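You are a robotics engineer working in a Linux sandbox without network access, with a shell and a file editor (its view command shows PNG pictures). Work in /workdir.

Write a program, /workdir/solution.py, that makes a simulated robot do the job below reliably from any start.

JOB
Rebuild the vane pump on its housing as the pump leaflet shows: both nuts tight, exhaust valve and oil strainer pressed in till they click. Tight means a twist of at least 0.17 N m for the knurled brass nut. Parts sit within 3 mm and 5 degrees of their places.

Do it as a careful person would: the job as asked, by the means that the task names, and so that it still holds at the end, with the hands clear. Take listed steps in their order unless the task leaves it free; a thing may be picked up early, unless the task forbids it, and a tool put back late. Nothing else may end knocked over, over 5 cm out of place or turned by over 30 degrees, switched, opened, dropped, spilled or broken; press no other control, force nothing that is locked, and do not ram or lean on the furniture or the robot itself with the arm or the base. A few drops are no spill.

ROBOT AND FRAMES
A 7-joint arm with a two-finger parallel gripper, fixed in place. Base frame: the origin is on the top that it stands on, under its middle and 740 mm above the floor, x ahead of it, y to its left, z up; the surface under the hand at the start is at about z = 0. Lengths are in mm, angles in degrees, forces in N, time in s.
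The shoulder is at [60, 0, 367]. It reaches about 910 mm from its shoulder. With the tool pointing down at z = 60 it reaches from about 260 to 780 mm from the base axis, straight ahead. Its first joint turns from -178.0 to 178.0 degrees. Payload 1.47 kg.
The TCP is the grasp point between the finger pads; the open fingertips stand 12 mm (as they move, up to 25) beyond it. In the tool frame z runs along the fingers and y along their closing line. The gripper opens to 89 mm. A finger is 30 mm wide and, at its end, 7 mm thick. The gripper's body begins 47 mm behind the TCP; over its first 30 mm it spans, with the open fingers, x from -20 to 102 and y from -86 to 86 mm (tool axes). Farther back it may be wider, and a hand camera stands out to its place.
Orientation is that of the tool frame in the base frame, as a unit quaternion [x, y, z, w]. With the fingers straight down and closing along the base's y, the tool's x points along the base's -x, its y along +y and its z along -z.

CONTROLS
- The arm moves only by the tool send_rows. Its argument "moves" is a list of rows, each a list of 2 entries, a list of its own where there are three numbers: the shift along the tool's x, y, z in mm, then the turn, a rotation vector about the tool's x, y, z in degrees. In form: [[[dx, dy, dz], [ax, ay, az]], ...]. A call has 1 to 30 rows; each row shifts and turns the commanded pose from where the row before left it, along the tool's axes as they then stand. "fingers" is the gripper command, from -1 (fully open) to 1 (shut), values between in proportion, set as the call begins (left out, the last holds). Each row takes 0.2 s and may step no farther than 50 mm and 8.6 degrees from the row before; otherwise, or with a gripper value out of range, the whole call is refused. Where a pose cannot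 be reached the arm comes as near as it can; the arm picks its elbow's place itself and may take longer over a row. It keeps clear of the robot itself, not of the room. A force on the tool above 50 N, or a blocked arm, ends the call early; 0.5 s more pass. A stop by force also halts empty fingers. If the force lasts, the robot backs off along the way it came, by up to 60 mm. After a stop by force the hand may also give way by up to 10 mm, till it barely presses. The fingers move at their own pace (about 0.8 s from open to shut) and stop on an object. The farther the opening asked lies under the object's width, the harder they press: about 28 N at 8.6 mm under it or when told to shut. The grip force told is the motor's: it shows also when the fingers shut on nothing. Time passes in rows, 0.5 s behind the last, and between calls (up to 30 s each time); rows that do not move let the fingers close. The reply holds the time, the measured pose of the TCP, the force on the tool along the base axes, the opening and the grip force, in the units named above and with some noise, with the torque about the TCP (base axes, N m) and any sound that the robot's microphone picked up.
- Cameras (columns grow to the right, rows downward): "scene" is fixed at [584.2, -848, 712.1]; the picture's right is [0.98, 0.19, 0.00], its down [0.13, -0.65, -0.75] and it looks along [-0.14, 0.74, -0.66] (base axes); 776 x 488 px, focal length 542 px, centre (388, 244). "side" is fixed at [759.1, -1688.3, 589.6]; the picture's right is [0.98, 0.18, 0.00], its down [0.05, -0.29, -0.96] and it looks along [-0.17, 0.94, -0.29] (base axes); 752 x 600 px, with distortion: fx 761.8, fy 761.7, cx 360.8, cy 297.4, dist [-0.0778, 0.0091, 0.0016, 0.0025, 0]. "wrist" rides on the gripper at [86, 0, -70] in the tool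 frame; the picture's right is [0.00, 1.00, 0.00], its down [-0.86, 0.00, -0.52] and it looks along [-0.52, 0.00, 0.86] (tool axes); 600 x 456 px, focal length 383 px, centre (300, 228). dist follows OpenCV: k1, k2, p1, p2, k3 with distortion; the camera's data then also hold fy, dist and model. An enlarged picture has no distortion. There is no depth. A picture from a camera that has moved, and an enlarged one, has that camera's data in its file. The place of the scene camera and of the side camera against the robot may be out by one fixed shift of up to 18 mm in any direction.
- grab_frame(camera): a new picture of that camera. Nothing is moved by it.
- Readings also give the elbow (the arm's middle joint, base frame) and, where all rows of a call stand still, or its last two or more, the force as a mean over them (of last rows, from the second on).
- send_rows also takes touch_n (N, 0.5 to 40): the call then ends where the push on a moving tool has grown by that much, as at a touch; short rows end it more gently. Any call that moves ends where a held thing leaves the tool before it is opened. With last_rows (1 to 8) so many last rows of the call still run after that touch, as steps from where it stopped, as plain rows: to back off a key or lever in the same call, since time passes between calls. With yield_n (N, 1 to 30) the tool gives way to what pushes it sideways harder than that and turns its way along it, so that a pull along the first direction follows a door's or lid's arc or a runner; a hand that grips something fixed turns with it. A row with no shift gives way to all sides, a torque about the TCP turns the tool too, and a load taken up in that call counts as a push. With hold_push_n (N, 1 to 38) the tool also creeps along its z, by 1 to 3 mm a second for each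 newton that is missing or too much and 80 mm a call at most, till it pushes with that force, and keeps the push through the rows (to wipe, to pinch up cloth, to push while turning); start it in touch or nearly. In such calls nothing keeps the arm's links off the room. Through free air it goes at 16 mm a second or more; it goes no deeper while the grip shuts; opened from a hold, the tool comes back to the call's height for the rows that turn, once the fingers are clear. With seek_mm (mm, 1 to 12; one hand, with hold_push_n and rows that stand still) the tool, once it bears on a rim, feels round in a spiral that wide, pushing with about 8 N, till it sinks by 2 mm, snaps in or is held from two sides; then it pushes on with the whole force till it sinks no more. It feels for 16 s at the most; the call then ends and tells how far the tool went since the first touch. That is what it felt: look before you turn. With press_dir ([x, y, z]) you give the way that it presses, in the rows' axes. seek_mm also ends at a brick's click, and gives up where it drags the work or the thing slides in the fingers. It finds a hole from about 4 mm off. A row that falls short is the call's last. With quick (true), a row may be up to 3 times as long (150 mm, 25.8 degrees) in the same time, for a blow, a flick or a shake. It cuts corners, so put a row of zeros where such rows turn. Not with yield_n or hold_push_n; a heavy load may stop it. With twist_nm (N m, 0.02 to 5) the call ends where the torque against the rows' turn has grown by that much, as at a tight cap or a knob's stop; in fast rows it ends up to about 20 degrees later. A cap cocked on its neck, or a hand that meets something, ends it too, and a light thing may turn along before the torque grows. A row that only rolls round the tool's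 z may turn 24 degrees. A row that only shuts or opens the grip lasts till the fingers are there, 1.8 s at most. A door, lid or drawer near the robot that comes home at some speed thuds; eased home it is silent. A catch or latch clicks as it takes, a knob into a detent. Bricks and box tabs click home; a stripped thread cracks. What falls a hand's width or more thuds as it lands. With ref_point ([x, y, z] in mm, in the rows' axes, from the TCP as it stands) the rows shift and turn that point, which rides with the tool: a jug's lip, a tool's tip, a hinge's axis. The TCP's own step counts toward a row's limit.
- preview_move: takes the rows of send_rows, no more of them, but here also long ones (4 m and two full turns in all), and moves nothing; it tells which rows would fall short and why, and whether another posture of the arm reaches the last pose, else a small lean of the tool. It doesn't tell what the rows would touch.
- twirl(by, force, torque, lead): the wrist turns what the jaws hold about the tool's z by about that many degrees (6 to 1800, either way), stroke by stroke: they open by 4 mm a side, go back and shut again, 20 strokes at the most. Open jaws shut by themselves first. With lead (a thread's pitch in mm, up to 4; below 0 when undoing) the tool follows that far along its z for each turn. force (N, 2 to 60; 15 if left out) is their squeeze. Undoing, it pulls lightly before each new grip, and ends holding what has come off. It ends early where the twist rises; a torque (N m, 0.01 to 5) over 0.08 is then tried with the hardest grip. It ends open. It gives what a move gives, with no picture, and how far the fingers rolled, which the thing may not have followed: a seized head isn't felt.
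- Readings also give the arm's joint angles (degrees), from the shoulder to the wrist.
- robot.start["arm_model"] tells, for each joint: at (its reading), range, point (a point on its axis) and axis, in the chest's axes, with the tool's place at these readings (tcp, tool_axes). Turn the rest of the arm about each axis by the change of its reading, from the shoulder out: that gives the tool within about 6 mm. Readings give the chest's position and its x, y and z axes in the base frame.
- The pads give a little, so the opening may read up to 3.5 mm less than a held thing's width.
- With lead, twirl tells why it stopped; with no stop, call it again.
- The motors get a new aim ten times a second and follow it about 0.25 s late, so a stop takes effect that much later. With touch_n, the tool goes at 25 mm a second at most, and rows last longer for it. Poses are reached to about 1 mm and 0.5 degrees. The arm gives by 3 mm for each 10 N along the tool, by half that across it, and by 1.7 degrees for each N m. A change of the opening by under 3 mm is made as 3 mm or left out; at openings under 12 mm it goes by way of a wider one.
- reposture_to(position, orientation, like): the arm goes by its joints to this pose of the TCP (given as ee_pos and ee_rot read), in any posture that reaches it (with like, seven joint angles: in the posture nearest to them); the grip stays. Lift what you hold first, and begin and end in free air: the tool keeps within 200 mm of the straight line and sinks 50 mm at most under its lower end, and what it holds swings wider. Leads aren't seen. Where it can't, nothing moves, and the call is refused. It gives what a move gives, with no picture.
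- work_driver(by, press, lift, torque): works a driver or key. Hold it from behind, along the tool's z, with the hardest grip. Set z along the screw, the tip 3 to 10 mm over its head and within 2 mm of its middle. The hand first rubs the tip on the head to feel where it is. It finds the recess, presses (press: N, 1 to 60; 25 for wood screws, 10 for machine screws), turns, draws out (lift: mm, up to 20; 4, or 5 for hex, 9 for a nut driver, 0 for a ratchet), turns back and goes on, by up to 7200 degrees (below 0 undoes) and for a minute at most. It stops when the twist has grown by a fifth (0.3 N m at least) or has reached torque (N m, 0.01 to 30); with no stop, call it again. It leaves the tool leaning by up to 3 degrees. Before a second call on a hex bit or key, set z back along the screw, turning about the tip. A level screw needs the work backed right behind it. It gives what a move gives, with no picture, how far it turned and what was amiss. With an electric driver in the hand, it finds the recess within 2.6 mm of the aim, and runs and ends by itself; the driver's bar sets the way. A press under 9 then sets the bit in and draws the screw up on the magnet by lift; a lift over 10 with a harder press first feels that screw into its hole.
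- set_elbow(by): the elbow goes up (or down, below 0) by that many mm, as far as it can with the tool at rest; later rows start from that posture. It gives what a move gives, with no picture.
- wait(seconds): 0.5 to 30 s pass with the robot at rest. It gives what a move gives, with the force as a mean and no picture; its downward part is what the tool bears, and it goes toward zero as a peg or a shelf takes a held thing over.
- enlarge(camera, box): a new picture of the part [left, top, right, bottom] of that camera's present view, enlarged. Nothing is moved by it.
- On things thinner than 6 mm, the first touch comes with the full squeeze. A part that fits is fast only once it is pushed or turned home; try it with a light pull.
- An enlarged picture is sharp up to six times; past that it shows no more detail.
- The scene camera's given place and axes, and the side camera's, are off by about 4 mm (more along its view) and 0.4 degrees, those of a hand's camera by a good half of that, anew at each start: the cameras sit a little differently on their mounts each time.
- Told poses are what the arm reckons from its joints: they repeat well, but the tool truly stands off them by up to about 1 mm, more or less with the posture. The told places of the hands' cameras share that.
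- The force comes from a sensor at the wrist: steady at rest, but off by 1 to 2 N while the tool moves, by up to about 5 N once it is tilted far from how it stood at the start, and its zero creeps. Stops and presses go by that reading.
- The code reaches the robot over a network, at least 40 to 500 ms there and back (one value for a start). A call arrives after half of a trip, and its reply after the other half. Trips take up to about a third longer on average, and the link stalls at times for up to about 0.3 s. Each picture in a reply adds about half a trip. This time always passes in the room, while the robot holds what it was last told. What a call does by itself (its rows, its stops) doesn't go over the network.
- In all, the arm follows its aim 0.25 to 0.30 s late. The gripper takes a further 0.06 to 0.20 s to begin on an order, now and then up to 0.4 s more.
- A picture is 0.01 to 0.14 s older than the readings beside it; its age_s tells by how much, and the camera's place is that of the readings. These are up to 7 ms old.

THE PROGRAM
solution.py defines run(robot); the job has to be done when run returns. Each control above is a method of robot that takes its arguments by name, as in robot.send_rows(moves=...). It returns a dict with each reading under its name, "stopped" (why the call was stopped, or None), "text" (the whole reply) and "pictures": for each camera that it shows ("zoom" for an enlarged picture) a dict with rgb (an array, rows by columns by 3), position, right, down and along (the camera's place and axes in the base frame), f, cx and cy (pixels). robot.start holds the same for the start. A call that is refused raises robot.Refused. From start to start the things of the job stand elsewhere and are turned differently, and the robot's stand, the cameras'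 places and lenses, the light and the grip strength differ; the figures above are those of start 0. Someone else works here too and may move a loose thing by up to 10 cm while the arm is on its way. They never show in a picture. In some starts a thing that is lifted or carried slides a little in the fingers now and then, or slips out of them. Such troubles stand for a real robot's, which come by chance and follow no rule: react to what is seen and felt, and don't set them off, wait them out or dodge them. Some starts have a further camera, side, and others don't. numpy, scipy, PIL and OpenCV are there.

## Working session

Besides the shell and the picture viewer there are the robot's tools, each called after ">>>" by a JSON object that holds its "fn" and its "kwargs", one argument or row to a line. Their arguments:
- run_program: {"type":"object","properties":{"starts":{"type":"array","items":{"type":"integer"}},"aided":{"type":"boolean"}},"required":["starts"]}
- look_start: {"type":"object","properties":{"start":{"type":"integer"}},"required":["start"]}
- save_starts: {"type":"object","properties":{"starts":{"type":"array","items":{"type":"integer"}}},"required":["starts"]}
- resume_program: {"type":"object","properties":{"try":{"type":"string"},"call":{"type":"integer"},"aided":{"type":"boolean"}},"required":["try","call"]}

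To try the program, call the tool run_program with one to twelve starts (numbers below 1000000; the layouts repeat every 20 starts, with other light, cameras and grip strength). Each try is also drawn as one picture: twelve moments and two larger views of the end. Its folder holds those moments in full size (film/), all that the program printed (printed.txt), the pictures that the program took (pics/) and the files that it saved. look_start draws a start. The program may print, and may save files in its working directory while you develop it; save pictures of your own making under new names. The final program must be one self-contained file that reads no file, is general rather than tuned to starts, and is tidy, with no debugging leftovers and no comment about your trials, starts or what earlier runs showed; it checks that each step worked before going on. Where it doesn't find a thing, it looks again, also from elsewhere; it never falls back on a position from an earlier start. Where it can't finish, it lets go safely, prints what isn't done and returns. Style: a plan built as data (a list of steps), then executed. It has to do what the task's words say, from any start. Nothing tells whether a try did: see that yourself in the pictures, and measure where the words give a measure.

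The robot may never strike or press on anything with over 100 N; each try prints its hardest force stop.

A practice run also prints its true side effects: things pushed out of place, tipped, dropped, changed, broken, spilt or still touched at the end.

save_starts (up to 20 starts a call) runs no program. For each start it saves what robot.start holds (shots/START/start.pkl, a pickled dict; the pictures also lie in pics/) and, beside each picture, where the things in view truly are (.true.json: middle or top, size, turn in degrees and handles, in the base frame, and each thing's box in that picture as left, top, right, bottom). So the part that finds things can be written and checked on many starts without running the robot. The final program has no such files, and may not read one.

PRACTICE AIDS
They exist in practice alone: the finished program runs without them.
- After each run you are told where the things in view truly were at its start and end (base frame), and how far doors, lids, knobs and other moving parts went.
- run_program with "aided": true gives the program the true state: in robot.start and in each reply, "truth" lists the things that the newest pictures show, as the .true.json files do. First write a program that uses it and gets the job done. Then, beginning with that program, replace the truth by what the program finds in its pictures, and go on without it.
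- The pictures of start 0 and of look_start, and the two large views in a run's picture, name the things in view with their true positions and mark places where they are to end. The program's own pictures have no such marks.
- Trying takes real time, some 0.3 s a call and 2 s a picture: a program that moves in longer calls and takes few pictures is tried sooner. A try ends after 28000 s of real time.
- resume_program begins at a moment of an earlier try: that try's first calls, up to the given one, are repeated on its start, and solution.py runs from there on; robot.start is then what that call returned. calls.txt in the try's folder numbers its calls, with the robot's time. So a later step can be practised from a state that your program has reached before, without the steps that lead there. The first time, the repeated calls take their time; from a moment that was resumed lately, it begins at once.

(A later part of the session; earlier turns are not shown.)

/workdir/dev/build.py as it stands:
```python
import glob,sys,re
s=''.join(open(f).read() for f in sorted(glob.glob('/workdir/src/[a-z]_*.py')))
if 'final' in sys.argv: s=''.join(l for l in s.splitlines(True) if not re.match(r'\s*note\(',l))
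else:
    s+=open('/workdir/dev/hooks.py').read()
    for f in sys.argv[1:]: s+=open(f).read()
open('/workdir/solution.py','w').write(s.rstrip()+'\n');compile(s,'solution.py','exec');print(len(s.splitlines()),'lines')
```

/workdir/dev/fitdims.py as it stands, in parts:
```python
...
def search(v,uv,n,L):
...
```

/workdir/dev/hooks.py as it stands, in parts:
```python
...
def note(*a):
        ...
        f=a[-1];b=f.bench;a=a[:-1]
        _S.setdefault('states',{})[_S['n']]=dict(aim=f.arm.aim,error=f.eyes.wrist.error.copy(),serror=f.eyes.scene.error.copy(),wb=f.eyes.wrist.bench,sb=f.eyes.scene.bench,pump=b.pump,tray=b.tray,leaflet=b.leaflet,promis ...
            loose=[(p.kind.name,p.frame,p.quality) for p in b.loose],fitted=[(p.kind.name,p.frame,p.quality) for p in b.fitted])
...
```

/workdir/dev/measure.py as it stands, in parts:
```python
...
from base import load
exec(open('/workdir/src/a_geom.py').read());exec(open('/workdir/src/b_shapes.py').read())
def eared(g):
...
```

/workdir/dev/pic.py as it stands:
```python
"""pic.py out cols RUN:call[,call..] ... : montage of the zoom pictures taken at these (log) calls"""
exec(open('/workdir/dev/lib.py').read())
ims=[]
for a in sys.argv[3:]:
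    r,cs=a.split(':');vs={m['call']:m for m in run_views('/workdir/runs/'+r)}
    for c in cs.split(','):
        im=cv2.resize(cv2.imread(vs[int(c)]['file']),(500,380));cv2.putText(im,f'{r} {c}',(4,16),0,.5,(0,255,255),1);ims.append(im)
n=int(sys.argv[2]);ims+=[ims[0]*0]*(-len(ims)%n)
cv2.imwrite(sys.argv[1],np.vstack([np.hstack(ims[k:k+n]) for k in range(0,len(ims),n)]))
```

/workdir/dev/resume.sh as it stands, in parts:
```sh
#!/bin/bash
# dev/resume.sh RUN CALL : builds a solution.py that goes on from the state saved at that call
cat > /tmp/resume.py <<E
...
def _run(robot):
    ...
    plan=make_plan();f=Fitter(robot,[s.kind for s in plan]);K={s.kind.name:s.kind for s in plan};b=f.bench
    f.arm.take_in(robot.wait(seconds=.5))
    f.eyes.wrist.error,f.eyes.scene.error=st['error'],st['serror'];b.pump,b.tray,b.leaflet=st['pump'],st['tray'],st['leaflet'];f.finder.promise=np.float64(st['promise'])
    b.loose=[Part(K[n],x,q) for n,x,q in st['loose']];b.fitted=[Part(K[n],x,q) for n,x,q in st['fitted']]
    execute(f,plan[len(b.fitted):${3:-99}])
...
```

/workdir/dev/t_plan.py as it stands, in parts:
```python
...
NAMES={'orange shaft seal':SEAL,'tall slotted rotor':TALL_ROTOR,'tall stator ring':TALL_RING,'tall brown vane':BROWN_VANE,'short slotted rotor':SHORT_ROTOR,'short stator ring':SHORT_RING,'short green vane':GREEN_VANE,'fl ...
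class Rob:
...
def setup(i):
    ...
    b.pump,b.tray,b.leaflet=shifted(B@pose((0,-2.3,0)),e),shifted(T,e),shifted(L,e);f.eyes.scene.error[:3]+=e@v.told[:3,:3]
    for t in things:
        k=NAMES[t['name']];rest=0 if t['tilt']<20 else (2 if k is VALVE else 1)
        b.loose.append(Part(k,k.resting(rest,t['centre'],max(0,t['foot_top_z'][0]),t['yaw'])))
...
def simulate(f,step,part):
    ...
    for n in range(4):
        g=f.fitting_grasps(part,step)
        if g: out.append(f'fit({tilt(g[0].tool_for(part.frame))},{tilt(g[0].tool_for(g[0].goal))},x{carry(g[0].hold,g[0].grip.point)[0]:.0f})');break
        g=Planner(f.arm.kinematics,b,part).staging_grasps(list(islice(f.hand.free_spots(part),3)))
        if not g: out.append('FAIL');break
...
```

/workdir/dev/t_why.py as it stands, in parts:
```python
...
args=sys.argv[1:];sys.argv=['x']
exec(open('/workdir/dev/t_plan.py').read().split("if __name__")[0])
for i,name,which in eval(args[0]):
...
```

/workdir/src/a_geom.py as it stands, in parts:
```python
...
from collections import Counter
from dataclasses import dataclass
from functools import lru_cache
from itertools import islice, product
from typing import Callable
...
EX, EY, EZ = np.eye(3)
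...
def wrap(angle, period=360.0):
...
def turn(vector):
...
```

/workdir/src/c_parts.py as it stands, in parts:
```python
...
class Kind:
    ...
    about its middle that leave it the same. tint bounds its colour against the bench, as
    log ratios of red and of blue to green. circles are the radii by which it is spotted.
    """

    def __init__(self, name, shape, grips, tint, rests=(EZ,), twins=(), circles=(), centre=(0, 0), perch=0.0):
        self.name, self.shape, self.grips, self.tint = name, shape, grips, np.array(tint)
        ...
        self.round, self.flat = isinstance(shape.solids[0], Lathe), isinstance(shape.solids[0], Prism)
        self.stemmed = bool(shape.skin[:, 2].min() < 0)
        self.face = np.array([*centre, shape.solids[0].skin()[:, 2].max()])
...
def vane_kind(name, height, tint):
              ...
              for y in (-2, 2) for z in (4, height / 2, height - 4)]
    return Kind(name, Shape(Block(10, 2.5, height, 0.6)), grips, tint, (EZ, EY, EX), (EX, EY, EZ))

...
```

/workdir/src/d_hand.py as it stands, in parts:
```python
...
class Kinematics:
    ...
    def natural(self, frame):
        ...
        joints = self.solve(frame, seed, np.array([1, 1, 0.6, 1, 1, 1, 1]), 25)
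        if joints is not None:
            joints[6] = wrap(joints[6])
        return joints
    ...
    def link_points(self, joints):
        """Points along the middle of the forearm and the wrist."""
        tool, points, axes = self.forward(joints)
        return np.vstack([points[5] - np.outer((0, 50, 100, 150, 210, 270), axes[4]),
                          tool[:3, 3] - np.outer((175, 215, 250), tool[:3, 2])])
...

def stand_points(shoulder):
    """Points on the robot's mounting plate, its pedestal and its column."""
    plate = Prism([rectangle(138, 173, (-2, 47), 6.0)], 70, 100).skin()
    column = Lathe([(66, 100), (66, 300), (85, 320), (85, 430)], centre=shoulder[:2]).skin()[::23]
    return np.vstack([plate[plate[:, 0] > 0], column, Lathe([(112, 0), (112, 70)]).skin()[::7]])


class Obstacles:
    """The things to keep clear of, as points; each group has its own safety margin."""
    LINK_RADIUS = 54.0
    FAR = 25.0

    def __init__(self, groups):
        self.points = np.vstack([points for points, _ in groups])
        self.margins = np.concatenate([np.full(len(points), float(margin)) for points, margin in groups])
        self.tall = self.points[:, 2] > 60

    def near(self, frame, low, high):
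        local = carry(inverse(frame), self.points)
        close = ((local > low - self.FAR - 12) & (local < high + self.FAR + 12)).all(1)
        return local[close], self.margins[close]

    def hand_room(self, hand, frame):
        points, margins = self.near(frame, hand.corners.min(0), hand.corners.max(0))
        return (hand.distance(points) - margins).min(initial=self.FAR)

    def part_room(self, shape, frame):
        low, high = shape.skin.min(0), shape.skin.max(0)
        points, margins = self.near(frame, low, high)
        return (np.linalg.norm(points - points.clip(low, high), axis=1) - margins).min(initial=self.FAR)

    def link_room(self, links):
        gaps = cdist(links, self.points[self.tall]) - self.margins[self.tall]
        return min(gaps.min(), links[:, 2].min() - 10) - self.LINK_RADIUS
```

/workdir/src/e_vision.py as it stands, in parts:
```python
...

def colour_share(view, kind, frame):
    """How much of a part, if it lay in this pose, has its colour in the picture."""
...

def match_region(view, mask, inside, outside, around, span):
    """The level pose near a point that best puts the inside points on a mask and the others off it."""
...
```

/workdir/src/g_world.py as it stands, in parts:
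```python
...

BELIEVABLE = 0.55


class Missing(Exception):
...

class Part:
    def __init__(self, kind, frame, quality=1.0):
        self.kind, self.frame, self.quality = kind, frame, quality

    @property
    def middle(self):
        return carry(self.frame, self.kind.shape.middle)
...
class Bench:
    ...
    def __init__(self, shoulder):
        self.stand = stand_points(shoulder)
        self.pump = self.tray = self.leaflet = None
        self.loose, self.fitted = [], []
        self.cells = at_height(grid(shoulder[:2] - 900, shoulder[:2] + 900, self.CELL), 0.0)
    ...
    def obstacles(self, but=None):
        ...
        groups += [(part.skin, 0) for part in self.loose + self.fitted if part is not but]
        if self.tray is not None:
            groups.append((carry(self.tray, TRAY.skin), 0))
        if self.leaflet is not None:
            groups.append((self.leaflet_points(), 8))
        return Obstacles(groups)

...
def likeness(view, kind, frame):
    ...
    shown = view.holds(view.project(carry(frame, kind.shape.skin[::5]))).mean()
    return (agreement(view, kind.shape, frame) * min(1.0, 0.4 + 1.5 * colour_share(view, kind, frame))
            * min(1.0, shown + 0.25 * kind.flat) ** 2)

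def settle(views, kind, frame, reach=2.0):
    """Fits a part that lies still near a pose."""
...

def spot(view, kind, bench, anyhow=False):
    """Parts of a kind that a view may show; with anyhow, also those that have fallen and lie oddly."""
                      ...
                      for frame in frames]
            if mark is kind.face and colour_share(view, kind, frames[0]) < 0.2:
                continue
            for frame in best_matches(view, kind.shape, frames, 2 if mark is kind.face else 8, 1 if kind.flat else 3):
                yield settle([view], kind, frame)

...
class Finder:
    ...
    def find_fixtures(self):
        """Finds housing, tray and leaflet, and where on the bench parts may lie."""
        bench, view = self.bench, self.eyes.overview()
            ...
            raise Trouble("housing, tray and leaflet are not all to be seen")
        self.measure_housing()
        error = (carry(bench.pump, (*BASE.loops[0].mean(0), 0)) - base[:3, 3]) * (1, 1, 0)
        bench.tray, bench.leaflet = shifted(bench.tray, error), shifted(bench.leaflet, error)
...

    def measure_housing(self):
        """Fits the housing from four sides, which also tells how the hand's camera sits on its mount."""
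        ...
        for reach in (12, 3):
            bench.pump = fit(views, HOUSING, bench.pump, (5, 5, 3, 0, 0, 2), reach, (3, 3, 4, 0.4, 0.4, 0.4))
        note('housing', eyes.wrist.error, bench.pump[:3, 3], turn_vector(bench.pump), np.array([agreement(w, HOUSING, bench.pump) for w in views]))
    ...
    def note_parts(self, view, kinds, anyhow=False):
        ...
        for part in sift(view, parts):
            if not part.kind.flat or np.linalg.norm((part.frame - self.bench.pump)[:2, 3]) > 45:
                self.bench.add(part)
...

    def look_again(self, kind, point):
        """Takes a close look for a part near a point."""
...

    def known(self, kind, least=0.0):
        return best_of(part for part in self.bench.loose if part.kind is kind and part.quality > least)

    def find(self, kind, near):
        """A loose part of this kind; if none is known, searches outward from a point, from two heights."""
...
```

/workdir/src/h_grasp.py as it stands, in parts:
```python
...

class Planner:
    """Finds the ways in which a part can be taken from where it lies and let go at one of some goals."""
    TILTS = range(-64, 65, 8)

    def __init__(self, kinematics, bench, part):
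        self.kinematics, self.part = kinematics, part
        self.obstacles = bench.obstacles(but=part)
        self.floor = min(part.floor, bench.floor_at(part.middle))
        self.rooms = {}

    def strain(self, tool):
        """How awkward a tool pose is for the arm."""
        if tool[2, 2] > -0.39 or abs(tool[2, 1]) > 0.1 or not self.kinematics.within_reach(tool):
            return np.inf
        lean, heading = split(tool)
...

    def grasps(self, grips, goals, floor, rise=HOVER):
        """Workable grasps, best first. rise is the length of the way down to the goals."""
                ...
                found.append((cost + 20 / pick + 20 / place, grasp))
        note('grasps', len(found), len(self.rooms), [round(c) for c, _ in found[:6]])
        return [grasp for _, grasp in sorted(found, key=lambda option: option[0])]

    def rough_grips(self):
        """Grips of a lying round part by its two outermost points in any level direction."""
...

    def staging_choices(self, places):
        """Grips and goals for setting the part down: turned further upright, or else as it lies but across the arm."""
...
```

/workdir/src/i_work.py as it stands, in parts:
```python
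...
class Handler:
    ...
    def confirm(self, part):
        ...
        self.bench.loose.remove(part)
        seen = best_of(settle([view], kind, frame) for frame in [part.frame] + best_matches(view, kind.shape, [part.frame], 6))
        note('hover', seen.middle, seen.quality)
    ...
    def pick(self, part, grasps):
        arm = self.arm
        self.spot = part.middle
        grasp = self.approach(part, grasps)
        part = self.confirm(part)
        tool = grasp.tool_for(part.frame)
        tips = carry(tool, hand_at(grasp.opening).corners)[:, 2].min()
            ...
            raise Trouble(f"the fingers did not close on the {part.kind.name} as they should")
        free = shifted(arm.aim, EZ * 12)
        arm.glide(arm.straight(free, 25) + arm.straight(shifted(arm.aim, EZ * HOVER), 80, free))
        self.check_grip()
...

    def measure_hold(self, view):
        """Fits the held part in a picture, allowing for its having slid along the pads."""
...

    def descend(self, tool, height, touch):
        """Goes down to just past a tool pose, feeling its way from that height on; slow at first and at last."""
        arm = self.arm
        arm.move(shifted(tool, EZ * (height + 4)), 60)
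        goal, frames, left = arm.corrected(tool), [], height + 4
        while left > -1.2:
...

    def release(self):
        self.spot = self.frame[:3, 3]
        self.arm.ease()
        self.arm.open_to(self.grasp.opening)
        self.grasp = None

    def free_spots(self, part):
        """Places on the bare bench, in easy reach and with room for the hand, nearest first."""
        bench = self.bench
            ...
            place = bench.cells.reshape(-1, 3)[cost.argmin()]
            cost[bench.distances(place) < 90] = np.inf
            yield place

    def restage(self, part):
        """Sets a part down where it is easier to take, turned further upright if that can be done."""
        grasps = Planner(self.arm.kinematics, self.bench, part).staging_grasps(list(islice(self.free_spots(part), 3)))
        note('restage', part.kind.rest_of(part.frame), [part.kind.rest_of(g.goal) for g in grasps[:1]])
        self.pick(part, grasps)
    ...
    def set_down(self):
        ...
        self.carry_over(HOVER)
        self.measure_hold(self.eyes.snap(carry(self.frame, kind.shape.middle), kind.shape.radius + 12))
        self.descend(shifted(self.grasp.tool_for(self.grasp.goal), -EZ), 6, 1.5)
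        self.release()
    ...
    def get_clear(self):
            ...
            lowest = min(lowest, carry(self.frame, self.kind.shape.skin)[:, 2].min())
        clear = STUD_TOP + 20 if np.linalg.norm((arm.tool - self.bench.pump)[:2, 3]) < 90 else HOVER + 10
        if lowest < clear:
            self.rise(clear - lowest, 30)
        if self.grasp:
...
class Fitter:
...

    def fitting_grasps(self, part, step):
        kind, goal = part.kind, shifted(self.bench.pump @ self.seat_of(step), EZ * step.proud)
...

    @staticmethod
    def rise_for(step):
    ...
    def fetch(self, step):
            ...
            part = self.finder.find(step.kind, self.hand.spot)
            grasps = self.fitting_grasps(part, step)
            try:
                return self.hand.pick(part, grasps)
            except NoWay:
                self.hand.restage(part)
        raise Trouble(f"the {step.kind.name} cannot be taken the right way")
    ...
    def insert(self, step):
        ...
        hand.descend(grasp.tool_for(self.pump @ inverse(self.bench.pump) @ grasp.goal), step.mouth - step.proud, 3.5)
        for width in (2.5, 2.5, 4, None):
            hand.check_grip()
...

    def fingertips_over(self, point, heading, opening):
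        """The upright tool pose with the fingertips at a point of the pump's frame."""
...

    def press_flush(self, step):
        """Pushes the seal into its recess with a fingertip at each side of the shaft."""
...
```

View /workdir/v/m.png

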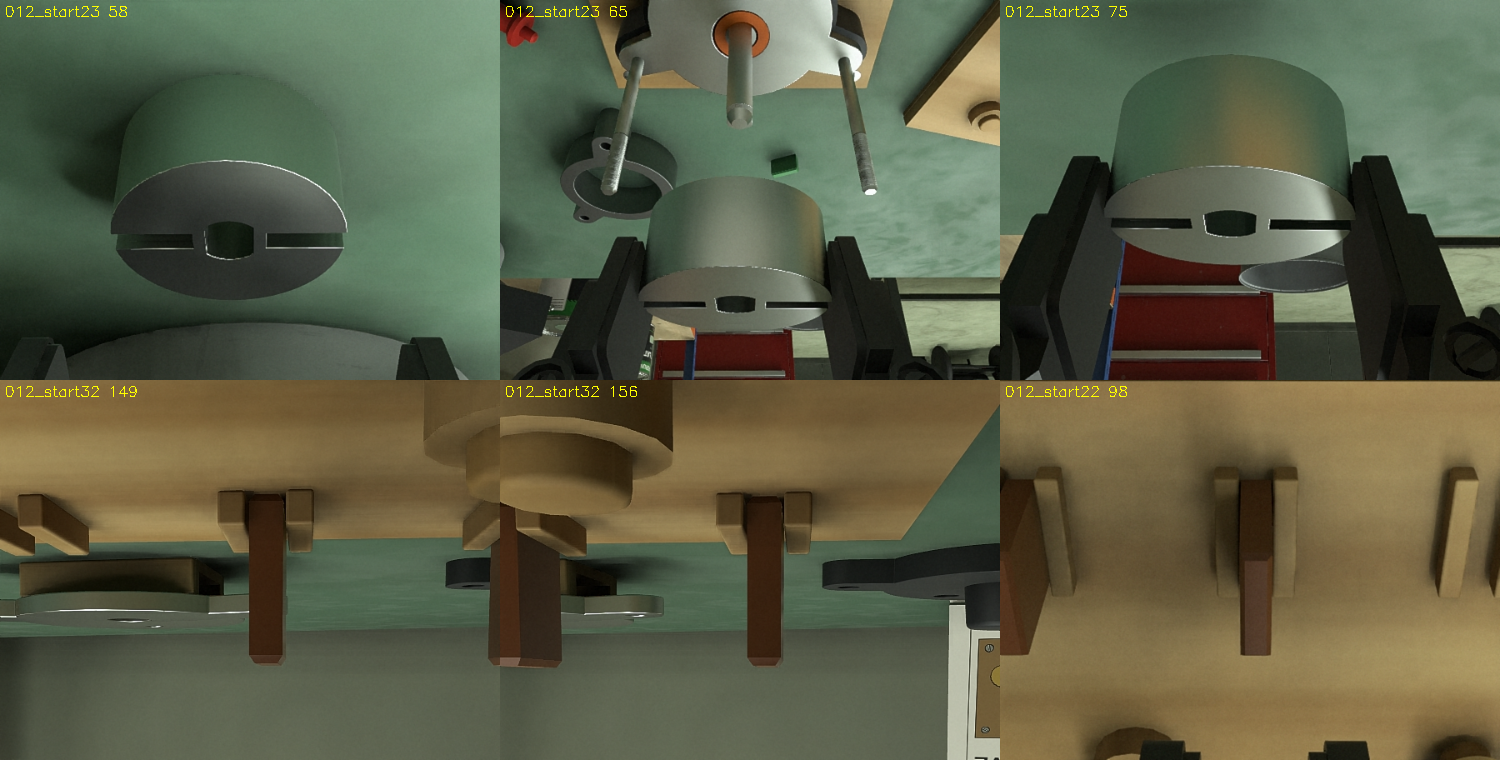

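```bash
cd /workdir
python3 - <<'E'
def sub(p,*pairs):
    s=open(p).read()
    for a,b in pairs:
        assert s.count(a)==1,(p,a,s.count(a));s=s.replace(a,b)
    open(p,'w').write(s)
open('dev/ed.py','w').write('''def sub(p,*pairs):
    p='/workdir/src/'+p;s=open(p).read()
    for a,b in pairs:
        if isinstance(a,tuple):
            i=s.index(a[0]);j=s.index(a[1],i) if a[1] else len(s);s=s[:i]+b+s[j:]
        else:
            assert s.count(a)==1,(p,a,s.count(a));s=s.replace(a,b)
    open(p,'w').write(s)
''')
exec(open('dev/ed.py').read())
sub('d_hand.py',
('''        """Points along the middle of the forearm and the wrist."""
        tool, points, axes = self.forward(joints)
        return np.vstack([points[5] -''','''        """Points along the middle of the elbow, the forearm and the wrist."""
        tool, points, axes = self.forward(joints)
        return np.vstack([points[2:4], points[5] -'''),
(('def stand_points','    def near('),'''def stand_points(shoulder):
    """Points on the robot's mounting plate, its pedestal, its column and the mast behind it."""
    plate = Prism([rectangle(138, 173, (-2, 47), 6.0)], 70, 100).skin()
    column = Lathe([(66, 100), (66, 300), (85, 320), (85, 430)], centre=shoulder[:2]).skin()[::23]
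    mast = Lathe([(32, 100), (32, 800)], centre=(-95, 159)).skin()[::41]
    return np.vstack([plate[plate[:, 0] > 0], column, mast, Lathe([(112, 0), (112, 70)]).skin()[::7]])


class Fence:
    """The rectangle of the bench top. Walls and shelves may stand beyond it, so the arm stays over it."""

    def __init__(self, points):
        centre, size, yaw = cv2.minAreaRect(np.float32(points[:, :2]))
        self.back, self.half = inverse(pose((*centre, 0), yaw=yaw)), np.array(size) / 2

    def room(self, points):
        return (self.half - abs(carry(self.back, points)[..., :2])).min(-1)


class Obstacles:
    """The things to keep clear of, as points; each group has its own safety margin."""
    LINK_RADIUS = 54.0
    FAR = 25.0

    def __init__(self, groups, fence):
        self.points, self.fence = np.vstack([points for points, _ in groups]), fence
        self.margins = np.concatenate([np.full(len(points), float(margin)) for points, margin in groups])
        self.tall = self.points[:, 2] > 60

'''),
("        return (hand.distance(points) - margins).min(initial=self.FAR)",
 "        inside = self.fence.room(carry(frame, hand.corners)).min(initial=self.FAR)\n        return (hand.distance(points) - margins).min(initial=inside)"),
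("min(gaps.min(), links[:, 2].min() - 10) - self.LINK_RADIUS","min(gaps.min(), links[:, 2].min() - 10, self.fence.room(links).min() - 30) - self.LINK_RADIUS"))
sub('g_world.py',
("self.pump = self.tray = self.leaflet = None\n        self.loose, self.fitted = [], []","self.pump = self.tray = self.leaflet = self.fence = None\n        self.loose, self.fitted, self.posts = [], [], []"),
("        if self.tray is not None:\n            groups.append((carry(self.tray, TRAY.skin), 0))\n        if self.leaflet is not None:\n            groups.append((self.leaflet_points(), 8))\n        return Obstacles(groups)",
 "        groups += [(points, 0) for points in self.posts] + [(carry(self.tray, TRAY.skin), 0), (self.leaflet_points(), 8)]\n        return Obstacles(groups, self.fence)"),
(("        self.measure_housing()\n        error =","    def measure_housing"),'''        self.outline_bench(view)
        self.measure_housing()
        error = (carry(bench.pump, (*BASE.loops[0].mean(0), 0)) - base[:3, 3]) * (1, 1, 0)
        bench.tray, bench.leaflet = shifted(bench.tray, error), shifted(bench.leaflet, error)
        self.eyes.scene.error[:3] += error @ view.told[:3, :3]
        self.outline_bench(view)

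    def outline_bench(self, view):
        """Finds the edges of the bench top, and how promising each place on it is in a search for parts."""
        bench = self.bench
        bare = ndimage.binary_opening(bench.bare_cells(view), iterations=2)
        patches, _ = ndimage.label(bare)
        bench.fence = Fence(bench.cells[patches == np.bincount(patches[bare]).argmax()])
        x, y, _ = np.moveaxis(carry(inverse(bench.leaflet), bench.cells), -1, 0)
        reach = bench.distances(self.arm.kinematics.shoulder)
        free = (reach > 115) & (reach < FARTHEST) & ~((abs(x) < LEAFLET_WIDTH / 2) & (y > 0))
        free &= bench.fence.room(bench.cells) > 0
        self.promise = free * np.where(ndimage.binary_erosion(bare, iterations=3), 0.15, 1.0)

'''),
("BELIEVABLE = 0.55\n","BELIEVABLE = 0.55\nFARTHEST = 880.0\n"),
('"""Finds housing, tray and leaflet, and where on the bench parts may lie."""','"""Finds housing, tray, leaflet and bench."""'),
("bench.pump = fit(views, HOUSING, bench.pump, (5, 5, 3, 0, 0, 2), reach,","on_bench = shifted(bench.pump, -EZ * bench.pump[2, 3])\n            bench.pump = fit(views, HOUSING, on_bench, (5, 5, 0, 0, 0, 2), reach,"),
("            if not part.kind.flat or np.linalg.norm((part.frame - self.bench.pump)[:2, 3]) > 45:",
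 "            in_pump = part.kind.flat and np.linalg.norm((part.frame - self.bench.pump)[:2, 3]) < 45\n            if not in_pump and np.linalg.norm((part.middle - self.arm.kinematics.shoulder)[:2]) < FARTHEST:"),
(("    def look_again","    def known"),'''    def look_again(self, kind, point, side=None):
        """Takes a close look for a part near a point."""
        radius = kind.shape.radius + 35
        self.note_parts(self.eyes.look(point, radius, 200 + 1.5 * radius, side), lookalikes(kind), anyhow=True)

    def verify(self, part):
        """Looks at a small part from another side, since one view can deceive about how it lies."""
        self.bench.loose.remove(part)
        inward = bearing(self.bench.pump[:3, 3] - part.middle)
        side = max((part.side + 70, part.side - 70), key=lambda way: abs(wrap(way - inward)))
        self.look_again(part.kind, part.middle, side)
        for other in self.bench.loose:
            if other.lies_like(part):
                other.looks = 3
            elif other.kind is part.kind and np.linalg.norm(other.middle - part.middle) < 12:
                other.looks = part.looks + 1

'''),
(("    def find(self","\n\n\n") if False else ("    def find(self",None),'''    def search(self, kind, near):
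        """Searches outward from a point, from two heights, till a part of this kind is seen."""
        for distance, slant in ((400, 28), (330, 8)):
            for view in self.sweep(near, distance, slant):
                self.note_parts(view, lookalikes(kind), anyhow=True)
                if self.known(kind, 0.7):
                    return
            if self.known(kind):
                return
        raise Missing(f"no {kind.name} is to be seen")

    def find(self, kind, near):
        """A loose part of this kind, seen well enough to plan a grasp."""
        for _ in range(10):
            part = self.known(kind)
            if part is None:
                self.search(kind, near)
            elif part.looks >= 3 or kind.circles and kind.rest_of(part.frame)[0] == 0:
                return part
            else:
                self.verify(part)
        raise Trouble(f"it is not clear how the {kind.name} lies")


'''),
("        return best_of(part for part in self.bench.loose if part.kind is kind and part.quality > least)",
 "        parts = [part for part in self.bench.loose if part.kind is kind and part.quality > least]\n        return max(parts, key=lambda part: part.quality + 0.1 * part.looks, default=None)"),
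('''class Part:
    def __init__(self, kind, frame, quality=1.0):
        self.kind, self.frame, self.quality = kind, frame, quality
''','''class Part:
    """side is the bearing along which it was last seen; looks counts toward being sure of its pose."""

    def __init__(self, kind, frame, quality=1.0, side=0.0):
        self.kind, self.frame, self.quality, self.side, self.looks = kind, frame, quality, side, 1
'''),
(("def settle(","def spot("),'''def settle(view, kind, frame):
    """Fits a part that lies still near a pose."""
    doubt = 0.0
    if kind.flat:
        free = fit([view], kind.shape, frame, (5, 5, 8, 0, 0, 4))
        top, rise = carry(free, kind.face), free[2, 3] - frame[2, 3]
        frame, doubt = shifted(free, view.ground(view.project(top), top[2] - rise) - top), (rise / 14) ** 2
    frame = fit([view], kind.shape, frame, (3, 3, 0.05, 0, 0, 6))
    return Part(kind, frame, likeness(view, kind, frame) - doubt, bearing(frame[:3, 3] - view.eye))


'''),
("yield settle([view], kind, frame)","yield settle(view, kind, frame)"),
("0.4 + 1.5 * colour_share(view, kind, frame)","0.4 + 1.5 * colour_share(view, kind.shape, kind.tint, frame)"),
("colour_share(view, kind, frames[0])","colour_share(view, kind.shape, kind.tint, frames[0])"))
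sub('e_vision.py',(("def colour_share","def match_region"),'''def colour_share(view, shape, tint, frame):
    """How much of a shape's upper side, if it lay in this pose, has a colour in the picture."""
    points = carry(frame, shape.middle + 0.86 * (shape.skin[::3] - shape.middle))
    points = points[view.shows(points) & (points[:, 2] >= np.percentile(points[:, 2], 70) - 3)]
    colours = view.sample(view.colour, points)[:, :2]
    return ((colours > tint[:, 0]) & (colours < tint[:, 1])).all(1).sum() / max(len(points), 1)


'''))
sub('c_parts.py',
("circles are the radii by which it is spotted.","circles are the radii by which it is spotted.\n    crown is what shows of it once it is fitted, where that is not its shape."),
("centre=(0, 0), perch=0.0):","centre=(0, 0), perch=0.0,\n                 crown=None):"),
("        self.stemmed = bool(","        self.crown, self.stemmed = crown or shape, bool("),
("grips, tint, (EZ, EY, EX), (EX, EY, EZ))","grips, tint, (EZ, EY, EX), (EX, EY, EZ),\n                crown=Shape(Prism([rectangle(9.7, 2.2, step=0.9)], height - 0.2, height)))"))
sub('i_work.py',
("settle([view], kind, frame)","settle(view, kind, frame)"),
("        free = shifted(arm.aim, EZ * 12)\n","        if part.floor > self.bench.floor_at(part.middle) + 4:\n            self.bench.posts.append(part.skin)\n        free = shifted(arm.aim, EZ * 12)\n"),
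(("    def measure_hold","    def descend"),'''    def measure_hold(self, view=None):
        """Fits the held part in a picture, allowing for its having slid up or down between the pads."""
        grasp, shape = self.grasp, self.kind.shape
        view = view or self.eyes.snap(carry(self.frame, shape.middle), shape.radius + 15)
        axes = view.tool[:3, :3]

        def fitted(sink, ways, slack, reach):
            frame = shifted(view.tool @ grasp.hold, -EZ * sink)
            lever = frame[:3, :3] @ -grasp.grip.point
            basis = np.block([[ways, np.radians(np.cross(axes.T, lever)).T], [np.zeros((3, 3)), axes]])
            frame = fit([view], shape, frame, basis * slack, reach)
            return agreement(view, shape, frame), inverse(view.tool) @ frame

        quality, hold = fitted(0, axes, (0.5, 0.15, 0.3, 0.05, 0.1, 0.5), 1.0)
        note('held', carry(hold, grasp.grip.point) - carry(grasp.hold, grasp.grip.point), turn_vector(hold @ inverse(grasp.hold)), quality)
        if quality < 0.85:
            ways = np.column_stack([np.cross(axes[:, 1], EZ), axes[:, 1], EZ])
            slid = max((fitted(sink, ways, (0.5, 0.15, 2, 0.05, 5, 1), 2.0) for sink in (0, 3, 6, 9, -3)), key=lambda match: match[0])
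            note('  slid?', carry(slid[1], grasp.grip.point) - carry(grasp.hold, grasp.grip.point), turn_vector(slid[1] @ inverse(grasp.hold)), slid[0])
            if slid[0] > max(quality + 0.12, 0.6):
                quality, hold = slid
        if quality > 0.45:
            grasp.hold = hold
        view.screens.append((shape, view.tool @ grasp.hold))

'''),
("        self.measure_hold(self.eyes.snap(carry(self.frame, kind.shape.middle), kind.shape.radius + 12))\n        self.descend(shifted(self.grasp.tool_for(self.grasp.goal), -EZ), 6, 1.5)",
 "        self.measure_hold()\n        self.descend(shifted(self.grasp.tool_for(self.grasp.goal), -EZ), 4, 1.5)"),
("arm.move(shifted(tool, EZ * (height + 4)), 60)\n        goal, frames, left = arm.corrected(tool), [], height + 4","arm.move(shifted(tool, EZ * (height + 9)), 60)\n        goal, frames, left = arm.corrected(tool), [], height + 9"),
(("        for width in (2.5, 2.5, 4, None):","    def fingertips_over"),'''        for remedy in (lambda: self.arm.seek(2.5, 6), hand.measure_hold, lambda: self.arm.seek(4, 6), hand.measure_hold):
            if not self.is_down(step):
                remedy()
                note('  remedy', self.height(step), self.arm.force)
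        if not self.is_down(step):
            raise Trouble(f"the {step.kind.name} does not go in")

    def is_down(self, step):
        self.hand.check_grip()
        return self.height(step) < step.proud + 1.3

'''),
(("    def press_flush",None),'''    def reach_for(self, point, opening, headings):
        """Brings the empty hand, upright, with its fingertips to a point of the pump's frame."""
        arm, obstacles = self.arm, self.bench.obstacles()
        self.hand.release()
        self.hand.get_clear()
        arm.open_to(opening)
        for heading in headings:
            tool = self.fingertips_over(point, heading, opening)
            if obstacles.hand_room(hand_at(opening), tool) > 1:
                arm.travel(shifted(tool, EZ * (STUD_TOP + 25 - point[2])), obstacles, onward=[tool])
                return arm.move(tool, 50)
        raise Trouble("there is no room for the hand at the pump")

    def press_flush(self, step):
        """Pushes the seal into its recess with a fingertip at each side of the shaft."""
        arm, level = self.arm, HOUSING.solids[0].high
        headings = bearing(self.pump[:3, 0]) + np.array([0, 180])
        self.reach_for(EZ * (level + 10), 17.5, sorted(headings, key=lambda h: abs(wrap(h - arm.kinematics.azimuth(self.pump)))))
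        arm.feel(shifted(arm.aim, -EZ * 11), 8, 3)
        for force in (24, 36):
            arm.push(force, 12)
            note('press', force, self.fingertip_height(), arm.force)
            if self.fingertip_height() < level + 1.2:
                return
        raise Trouble("the seal does not go flush")

    def tighten(self, step):
        """Runs a nut down its thread till the twist is well over what counts as tight."""
        arm = self.arm
        self.reach_for(np.add(step.seat, EZ * (step.proud + 7)), 35, [arm.kinematics.azimuth(self.pump) + 40])
        for _ in range(4):
            reply = arm.take_in(self.robot.twirl(by=1800, force=15, torque=NUT_TWIST, lead=NUT_LEAD))
            note('twirl', self.fingertip_height(), arm.joints, arm.opening, arm.force, {k: v for k, v in reply.items() if k not in ('pictures', 'text', 'truth', 'ee_pos', 'ee_rot', 'joint angles', 'elbow', 'chest position', 'chest axes')})
            if reply["stopped"]:
                break

    def press_in(self, step):
        """Pushes a plug home till it clicks: in the grip, and if that is not enough, with the shut fingers."""
        arm = self.arm
        for force in (15, 26, 37):
            if self.hand.holding() and "click" not in arm.heard:
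                arm.push(force, 8)
                note('push', force, self.height(step), arm.force, arm.opening, arm.tool[:3, 3])
        if "click" in arm.heard:
            return
        top = carry(self.seat_of(step), step.kind.face + EZ * (step.proud + 4))
        self.reach_for(top, 0, [arm.kinematics.azimuth(self.pump)])
        arm.feel(shifted(arm.aim, -EZ * 10), 6, 3)
        arm.push(38, 15)
        note('press', self.fingertip_height(), arm.force)

    def sight(self, view, step, height):
        """The step's part, if the view shows it at that height over its seat."""
        kind, seat = step.kind, shifted(self.seat_of(step), EZ * height)
        view.screens[1:] = [(kind.shape, self.pump @ seat)]
        self.measure_pump(view)
        view.screens[1:] = [(self.bench.assembly(), self.pump), (SHAFT, self.pump)]
        frame = fit([view], kind.crown, self.pump @ seat, (1, 1, 0.2, 0, 0, 2), 1.5)
        found = inverse(self.pump) @ frame
        error, quality = change_between(seat, found), agreement(view, kind.crown, frame)
        note('sight', height, error, quality, colour_share(view, kind.crown, kind.tint, frame))
        if quality > 0.5 and colour_share(view, kind.crown, kind.tint, frame) > 0.3 and np.linalg.norm(error[:3]) < 2.5:
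            return Part(kind, self.bench.pump @ found)
        return None

    def inspect(self, step, heights):
        """Looks for the part at these heights over its seat: from where the hand is, then from two sides."""
        point, radius = carry(self.pump @ self.seat_of(step), step.kind.shape.middle), max(45, step.kind.shape.radius + 12)
        across = bearing(self.pump[:3, 1])
        for side in (None, across, across + 180):
            view = self.eyes.snap(point, radius) if side is None else self.eyes.look(point, radius, 220, side)
            for height in heights:
                part = self.sight(view, step, height)
                if part:
                    return part
        return None

    def carry_out(self, step):
        """Does a step, trying again after a mishap."""
        hand = self.hand
        hand.spot, self.pump, brought = self.bench.pump[:3, 3], self.bench.pump, False
        for left in reversed(range(self.TRIES)):
            try:
                hand.get_clear()
                if not (brought and self.inspect(step, (0, step.proud) if step.finish else (0,))):
                    brought = False
                    self.fetch(step)
                    brought, self.arm.heard = True, ""
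                    self.insert(step)
                if step.finish:
                    step.finish(self, step)
                hand.release()
                hand.get_clear()
                part = self.inspect(step, (0,))
                if part:
                    return self.bench.fitted.append(part)
                raise Trouble(f"the {step.kind.name} is not seen at its seat")
            except Trouble as trouble:
                note('TROUBLE', trouble)
                if not left:
                    raise


'''),
(("    def release","    def free_spots"),'''    def release(self):
        self.arm.ease()
        if self.grasp:
            self.spot = self.frame[:3, 3]
            self.arm.open_to(self.grasp.opening)
            self.grasp = None

'''),
("        arm = self.arm\n        if not self.holding():\n            self.grasp = None\n","        arm = self.arm\n        arm.ease()\n        if not self.holding():\n            self.release()\n"),
("clear = STUD_TOP + 20 if","clear = STUD_TOP + 25 if"),
("        if lowest < clear:\n            self.rise(clear - lowest, 30)","        if lowest < clear - 3:\n            self.rise(clear - lowest, 30 if self.grasp else 60)"),
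)
s=open('dev/t_plan.py').read().replace("    for t in things:\n        k=NAMES","    f.finder.outline_bench(v)\n    for t in things:\n        k=NAMES");open('dev/t_plan.py','w').write(s)
s=open('dev/hooks.py').read().replace("leaflet=b.leaflet,promise","leaflet=b.leaflet,fence=(b.fence.back,b.fence.half),posts=b.posts,bias=f.arm.bias,promise");open('dev/hooks.py','w').write(s)
s=open('dev/resume.sh').read().replace("    b.loose=","    b.fence=Fence(np.eye(3));b.fence.back,b.fence.half=st['fence'];b.posts=st['posts']\n    b.loose=").replace("    f.arm.take_in(","    f.arm.bias=st['bias'];f.arm.pictures=4;f.arm.take_in(");open('dev/resume.sh','w').write(s)
E
cat > /tmp/d.py <<'E'
import sys
sys.argv=['x']
exec(open('/workdir/dev/t_plan.py').read().split("if __name__")[0])
for i in range(20):
    f,plan=setup(i);b=f.bench;P=pose(b.pump[:3,3],yaw=round(bearing(b.pump[:3,0])/45)*45)
    c=carry(inverse(P)@inverse(b.fence.back),at_height(CORNERS[::2,:2]*b.fence.half,0.))[:,:2].round()
    print(i,c[np.lexsort((c[:,1]>0,c[:,0]>0))].astype(int).tolist(),round(b.obstacles().link_room(f.arm.kinematics.link_points(f.arm.joints))),round(b.obstacles().hand_room(Hand(88),f.arm.tool)))
E
OMP_NUM_THREADS=1 python3 /tmp/d.py
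```

```text
0 [[-641, -384], [-648, 430], [644, -373], [637, 441]] 134 25
1 [[-648, -379], [-648, 436], [570, -379], [570, 436]] -45 25
2 [[-637, -373], [-637, 425], [545, -373], [545, 425]] -11 25
3 [[-645, -377], [-645, 429], [594, -377], [594, 429]] 126 25
4 [[-646, -374], [-642, 434], [576, -381], [580, 427]] -15 25
5 [[-645, -380], [-650, 429], [565, -373], [560, 437]] -31 25
6 [[-643, -376], [-643, 428], [581, -376], [581, 428]] -179 18
7 [[-638, -370], [-638, 428], [484, -370], [484, 428]] 55 25
8 [[-637, -372], [-637, 432], [551, -372], [551, 432]] -81 25
9 [[-623, -369], [-623, 420], [463, -369], [463, 420]] -13 -15
10 [[-643, -382], [-648, 424], [545, -375], [540, 430]] 79 25
11 [[-666, -372], [-657, 440], [541, -386], [550, 427]] -74 25
12 [[-638, -375], [-638, 429], [550, -375], [550, 429]] 127 25
13 [[-595, -373], [-595, 433], [598, -373], [598, 433]] 68 25
14 [[-647, -374], [-642, 435], [605, -382], [610, 428]] -111 25
15 [[-634, -373], [-634, 429], [562, -373], [562, 429]] 66 25
16 [[-651, -365], [-641, 442], [645, -381], [656, 425]] -68 -71
17 [[-654, -380], [-654, 442], [492, -380], [492, 442]] -43 -63
18 [[-648, -375], [-648, 427], [497, -375], [497, 427]] -19 25
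19 [[-637, -388], [-649, 416], [632, -369], [620, 435]] 99 25
```

```bash
cd /workdir && python3 - <<'E'
exec(open('dev/ed.py').read())
sub('d_hand.py',
(("        self.back, self.half = inverse(","class Obstacles"),'''        self.back, self.low, self.high = inverse(pose((*centre, 0), yaw=yaw)), np.array(size) / -2, np.array(size) / 2

    def room(self, points):
        local = carry(self.back, points)[..., :2]
        return np.minimum(local - self.low, self.high - local).min(-1)

    def including(self, points, margin):
        wider, local = copy(self), carry(self.back, points)[:, :2]
        wider.low, wider.high = np.minimum(self.low, local.min(0) - margin), np.maximum(self.high, local.max(0) + margin)
        return wider


'''),
("    LINK_RADIUS = 54.0\n","    LINK_RADIUS, WALL_MARGIN = 54.0, 30.0\n"),
("self.fence.room(links).min() - 30)","self.fence.room(links).min() - self.WALL_MARGIN)"),
("    def near(self, frame, low, high):",'''    def admitting(self, links, corners):
        """The same, with the fence moved out to where the arm and the hand already are."""
        wider = copy(self)
        wider.fence = self.fence.including(links, self.LINK_RADIUS + self.WALL_MARGIN + 5).including(corners, self.FAR)
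        return wider

    def near(self, frame, low, high):'''))
sub('a_geom.py',("from dataclasses","from copy import copy\nfrom dataclasses"))
sub('f_arm.py',("        if joints is not None:\n            tail =","""        if joints is not None and obstacles.link_room(self.kinematics.link_points(joints)) > -5:
            obstacles = obstacles.admitting(self.kinematics.link_points(self.joints), carry(self.aim, hand_at(self.opening).corners))
            tail ="""))
s=open('dev/hooks.py').read().replace("(b.fence.back,b.fence.half)","vars(b.fence)");open('dev/hooks.py','w').write(s)
s=open('dev/resume.sh').read().replace("b.fence.back,b.fence.half=st['fence']","vars(b.fence).update(st['fence'])");open('dev/resume.sh','w').write(s)
E
cat > dev/t_look.py <<'E'
"""offline: do the first looks find a way? fake robot that follows rows with my kinematics"""
import sys
args=sys.argv[1:];sys.argv=['x']
exec(open('/workdir/dev/t_plan.py').read().split("if __name__")[0])
def rows(s,moves,**k):
    for m in moves:
        s.T=s.T@pose(m[0],turn(m[1]));s.q=s.k.solve(s.T,s.q)
    s.t+=.2*len(moves)
    return dict(s.start,ee_pos=s.T[:3,3],ee_rot=Rotation.from_matrix(s.T[:3,:3]).as_quat(),stopped=None,text='',**{'joint angles':s.q})
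def rep(s,position,orientation,like): s.q=np.array(like);return rows(s,[])
Rob.send_rows=rows;Rob.preview_move=lambda s,moves:dict(text='');Rob.reposture_to=rep;Rob.Refused=KeyError
Eyes.snap=lambda s,p,r:None
for i in eval(args[0]):
    f,plan=setup(i);b=f.bench;r=f.robot;r.T=f.arm.tool;r.q=f.arm.joints;r.k=f.arm.kinematics;r.t=0;o=[]
    def L(p,*a):
        try: f.eyes.look(p,*a);e=p-(f.arm.tool@CAMERA)[:3,3];o.append('.' if len(a)<3 or abs(wrap(bearing(e)-a[2]))<31 else f'{wrap(bearing(e)-a[2]):.0f}')
        except NoWay: o.append('NOWAY')
    L(carry(b.pump,EZ*40),120,380)
    for side,d,sl in zip(r.k.azimuth(b.pump)+180+np.copysign(1,f.arm.joints[6])*np.array([-140,-50,50,140]),(210,260,210,260),(18,38,38,18)): L(carry(b.pump,EZ*55),70,d,side,sl)
    for p in b.loose:
        if p.kind in (VALVE,GREEN_VANE):
            o.append('|')
            for side in (0,90,180,270): L(p.middle,50,275,side)
    print(i,round(r.t),*o,flush=True)
E
(OMP_NUM_THREADS=1 python3 dev/t_look.py 'range(0,20)' > /tmp/a.txt 2>&1 &  OMP_NUM_THREADS=1 python3 dev/t_plan.py 'range(0,20)' > /tmp/b.txt 2>&1; wait); cat /tmp/a.txt; grep -o -e '^[0-9]* | [0-9]*s' -e '[^|]*\(FAIL\|LOOP\)' /tmp/b.txt | tr '\n' ' '; grep -A9 Trace /tmp/b.txt
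```

```text
0 63 . . . . . | . . . . | . . . . | . . . .
1 58 . . . . . | . . . . | . . . . | . . . .
2 70 . . . . . | . . -120 50 | . . . . | . . . .
3 62 . . . . . | . . . . | . . . . | . . . .
4 56 . . . . . | . . . . | . . . . | . . . .
5 61 . . . . . | . . . . | . . . . | . -50 -140 110
6 70 . . . . . | . . . . | . . . . | . . . .
7 56 . . . . . | . . . . | . . . . | . -110 140 50
8 69 . . . . . | . . . . | . . . . | . . . .
9 64 . . . . . | . . . . | . . . . | . . . .
10 63 . . . . . | . . . . | . . . . | . . . .
11 66 . . . . . | . . . . | . . . . | . . . .
12 54 . . . . . | . . . . | . . . . | . . . .
13 63 . . . . . | . . . . | . . . . | . . . .
14 59 . . . . . | . . . . | . . . . | . -70 100 .
15 63 . . . . . | . . . . | . . . . | . . . .
16 62 . . . . . | . . . . | . . . . | . . . .
17 63 . . . . . | . . . . | . . . . | . . . .
18 58 . . . . . | . . . . | . . . . | . . . .
19 62 . . . . . | . . . . | . . . . | . . . .
0 | 17s 1 | 19s 2 | 19s 3 | 18s 4 | 18s 5 | 17s 6 | 17s 7 | 12s  oil strainer@808:FAIL  exhaust valve@808:FAIL 8 | 14s 9 | 17s 10 | 18s 11 | 18s  oil strainer@469:stage1(0,0,w18)>stage1(0,0,w18)>stage1(0,0,w18)>stage1(0,0,w18)>LOOP 12 | 18s 13 | 18s 14 | 19s  oil strainer@810:stage1(32,32,w18)>stage1(0,0,w18)>stage1(0,0,w18)>stage1(0,0,w18)>LOOP 15 | 16s 16 | 15s 17 | 20s 18 | 14s 19 | 17s 
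```

```bash
cd /workdir && python3 - <<'E'
exec(open('dev/ed.py').read())
sub('h_grasp.py',
(('class Planner','    def strain'),'''class Planner:
    """Finds the ways in which a part can be taken from where it lies.

    In the pump it is to be let go at seat, after a way down of length rise, with the fingertips above level.
    """
    TILTS = range(-64, 65, 8)

    def __init__(self, kinematics, bench, part, seat, level, rise):
        self.kinematics, self.part, self.seat, self.level, self.rise = kinematics, part, seat, level, rise
        self.obstacles = bench.obstacles(but=part)
        self.floor = min(part.floor, bench.floor_at(part.middle))
        self.rooms = {}

'''),
('    def grasps(self, grips, goals, floor, rise=HOVER):','    def grasps(self, grips, goals, floor=0.0, rise=HOVER):'),
("        note('grasps', len(found), len(self.rooms), [round(c) for c, _ in found[:6]])\n",""),
('    def rough_grips','''    def fitting_grasps(self):
        kind = self.part.kind
        twins = [pose(yaw=yaw) for yaw in range(0, 360, 15)] if kind.round else kind.twins
        return self.grasps([grip for grip in kind.grips if grip.fitting], [self.seat @ twin for twin in twins], self.level, self.rise)

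    def rough_grips'''),
(('    def staging_choices',None),'''    def turnings(self, places):
        """Grips and goals that set the part down turned further upright."""
        kind = self.part.kind
        for rest, drop, place in product(range(kind.stemmed, kind.rest_of(self.part.frame)[0]), (0.0, 4.5), places):
            yield kind.grips, [kind.resting(rest, place, drop, yaw) @ twin for yaw in range(0, 360, 20) for twin in kind.twins]

    def shiftings(self, places):
        """Grips and goals that set the part down as it lies."""
        kind, rotation = self.part.kind, self.part.frame[:3, :3]
        for grips, place in product((kind.grips, list(self.rough_grips()) if kind.round else []), places):
            yield grips, [kind.grounded(turn(EZ * yaw) @ rotation, place, 0.0) for yaw in range(0, 360, 20)]

    def leads_on(self, frame, places):
        """Whether the part, lying about so on the bench, could be fitted or turned further upright."""
        later, kind = copy(self), self.part.kind
        for yaw in (-12, 12):
            later.part, later.floor = Part(kind, nudged(frame, (0, 0, 0, 0, 0, yaw))), 0.0
            if not (later.fitting_grasps() or any(later.grasps(*choice) for choice in later.turnings(places))):
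                return False
        return True

    def staging_grasps(self, places):
        """Grasps that bring the part to one of these places on the bench, from where it is easier to take."""
        makeshift = []
        for grips, goals in chain(self.turnings(places), self.shiftings(places)):
            while grasps := self.grasps(grips, goals):
                makeshift, best = makeshift or grasps, grasps[0].goal
                if self.leads_on(best, places):
                    return grasps
                goals = [goal for goal in goals if np.linalg.norm(change_between(best, goal)[3:]) > 50]
        return makeshift


'''))
sub('a_geom.py',("import islice","import chain, islice"))
sub('i_work.py',
(("    def restage(self, part):","        note('restage'"),'''    def restage(self, planner):
        """Sets a part down where it is easier to take, turned further upright if that can be done."""
        part = planner.part
        grasps = planner.staging_grasps(list(islice(self.free_spots(part), 3)))
'''),
(("    def fitting_grasps","    @staticmethod"),'''    def planner_for(self, part, step):
        seat = self.bench.pump @ self.seat_of(step)
        around = self.bench.floor_at(carry(self.bench.pump, at_height([(0, 20), (0, 40)], 0.0))).min()
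        return Planner(self.arm.kinematics, self.bench, part, shifted(seat, EZ * step.proud), max(seat[2, 3], around), self.rise_for(step))

'''),
('''            grasps = self.fitting_grasps(part, step)
            try:
                return self.hand.pick(part, grasps)
            except NoWay:
                self.hand.restage(part)''','''            planner = self.planner_for(part, step)
            try:
                return self.hand.pick(part, planner.fitting_grasps())
            except NoWay:
                self.hand.restage(planner)'''))
s=open('dev/t_plan.py').read().replace("g=f.fitting_grasps(part,step)","P=f.planner_for(part,step);g=P.fitting_grasps()").replace("Planner(f.arm.kinematics,b,part).staging","P.staging");open('dev/t_plan.py','w').write(s)
E
(OMP_NUM_THREADS=1 python3 dev/t_plan.py '(0,1,2,3,4,5)' > /tmp/a.txt 2>&1 &  OMP_NUM_THREADS=1 python3 dev/t_plan.py '(11,14,17,12,9)' > /tmp/b.txt 2>&1; wait); cat /tmp/a.txt /tmp/b.txt | grep -o -e '^[0-9]* | [0-9]*s' -e '[^|]*\(FAIL\|LOOP\)' -e 'strainer[^|]*' | tr '\n' ' '; grep -A12 Trace /tmp/[ab].txt; python3 dev/build.py
```

```text
0 | 19s strainer@690:fit(32,58,x8)  1 | 21s strainer@579:stage1(0,0,w18)>fit(64,26,x-11)  2 | 19s strainer@385:stage1(0,0,w18)>fit(56,34,x-11)  3 | 21s strainer@281:stage1(0,0,w18)>fit(40,50,x-8)  4 | 21s strainer@725:stage1(8,8,w18)>fit(56,34,x11)  5 | 28s strainer@788:stage1(32,32,w28)>fit(64,26,x11)  11 | 24s strainer@469:stage1(0,0,w18)>fit(56,34,x11)  14 | 23s strainer@810:stage1(32,32,w18)>fit(56,34,x11)  17 | 54s  green vane@529:stage1(24,24,w20)>stage1(0,0,w20)>stage1(0,0,w20)>stage1(0,0,w20)>LOOP strainer@577:fit(64,26,x-11)  12 | 18s strainer@459:fit(48,42,x11)  9 | 25s strainer@441:fit(48,42,x-11)  2104 lines
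```

```bash
cd /workdir && sed -i 's/list(islice(self.free_spots(part), 3))/list(islice(self.free_spots(part), 6))/; s/cost\[bench.distances(place) < 90\]/cost[bench.distances(place) < 110]/' src/i_work.py && sed -i 's/free_spots(part),3)/free_spots(part),6)/' dev/t_plan.py && cat > /tmp/d.py <<'E'
import sys
sys.argv=['x']
exec(open('/workdir/dev/t_plan.py').read().split("if __name__")[0])
f,plan=setup(17);b=f.bench;kin=f.arm.kinematics;K=GREEN_VANE
order=[s.kind for s in plan];b.loose=[p for p in b.loose if order.index(p.kind)>=order.index(K)]
part=sorted([p for p in b.loose if p.kind is K],key=lambda p:np.linalg.norm(p.middle[:2]-(60,0)))[-1]
for place in islice(f.hand.free_spots(part),6):
    part.frame=K.resting(1,place,0,0);o=[]
    for y in range(0,180,15):
        part.frame=K.resting(1,place,0,y);P=f.planner_for(part,plan[8])
        o.append(len(P.grasps(K.grips[3:],[K.resting(0,place,4.5,y)@t for y in range(0,360,60) for t in K.twins])))
    print(place,carry(inverse(b.pump),place),o)
E
OMP_NUM_THREADS=1 python3 /tmp/d.py & OMP_NUM_THREADS=1 python3 dev/t_plan.py '(17,)'; wait
```

```text
[  42. -450.    0.] [  45.12 -205.3     0.  ] [0, 0, 0, 6, 6, 0, 0, 0, 0, 12, 12, 0]
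[ -48. -516.    0.] [ 112.68 -294.13    0.  ] [0, 0, 0, 0, 8, 8, 4, 0, 8, 8, 4, 4]
[ -54. -396.    0.] [  -7.2  -302.23    0.  ] [0, 8, 8, 8, 8, 8, 8, 8, 8, 0, 0, 0]
[ 372. -288.    0.] [-122.61  121.82    0.  ] [12, 12, 0, 0, 0, 0, 0, 0, 0, 0, 0, 0]
[  48. -570.    0.] [ 165.   -197.21    0.  ] [6, 6, 0, 0, 0, 0, 0, 0, 0, 0, 6, 6]
[462. -90.   0.] [-322.15  208.35    0.  ] [0, 0, 0, 0, 0, 0, 0, 0, 12, 0, 12, 0]
17 | 53s | middle plate@788:fit(24,24,x-11) | green vane@505:stage0(0,0,w20)>fit(8,8,x8) | green vane@529:stage1(24,24,w20)>stage0(64,26,w20)>fit(8,8,x11) | oil strainer@577:fit(64,26,x-11) | exhaust valve@577:stage1(64,0,w20)>fit(8,34,x0)
```

```bash
cd /workdir
python3 dev/build.py && python3 -m pyflakes solution.py 2>&1 | head -5
```

```text
2104 lines
python3.13: No module named pyflakes
```

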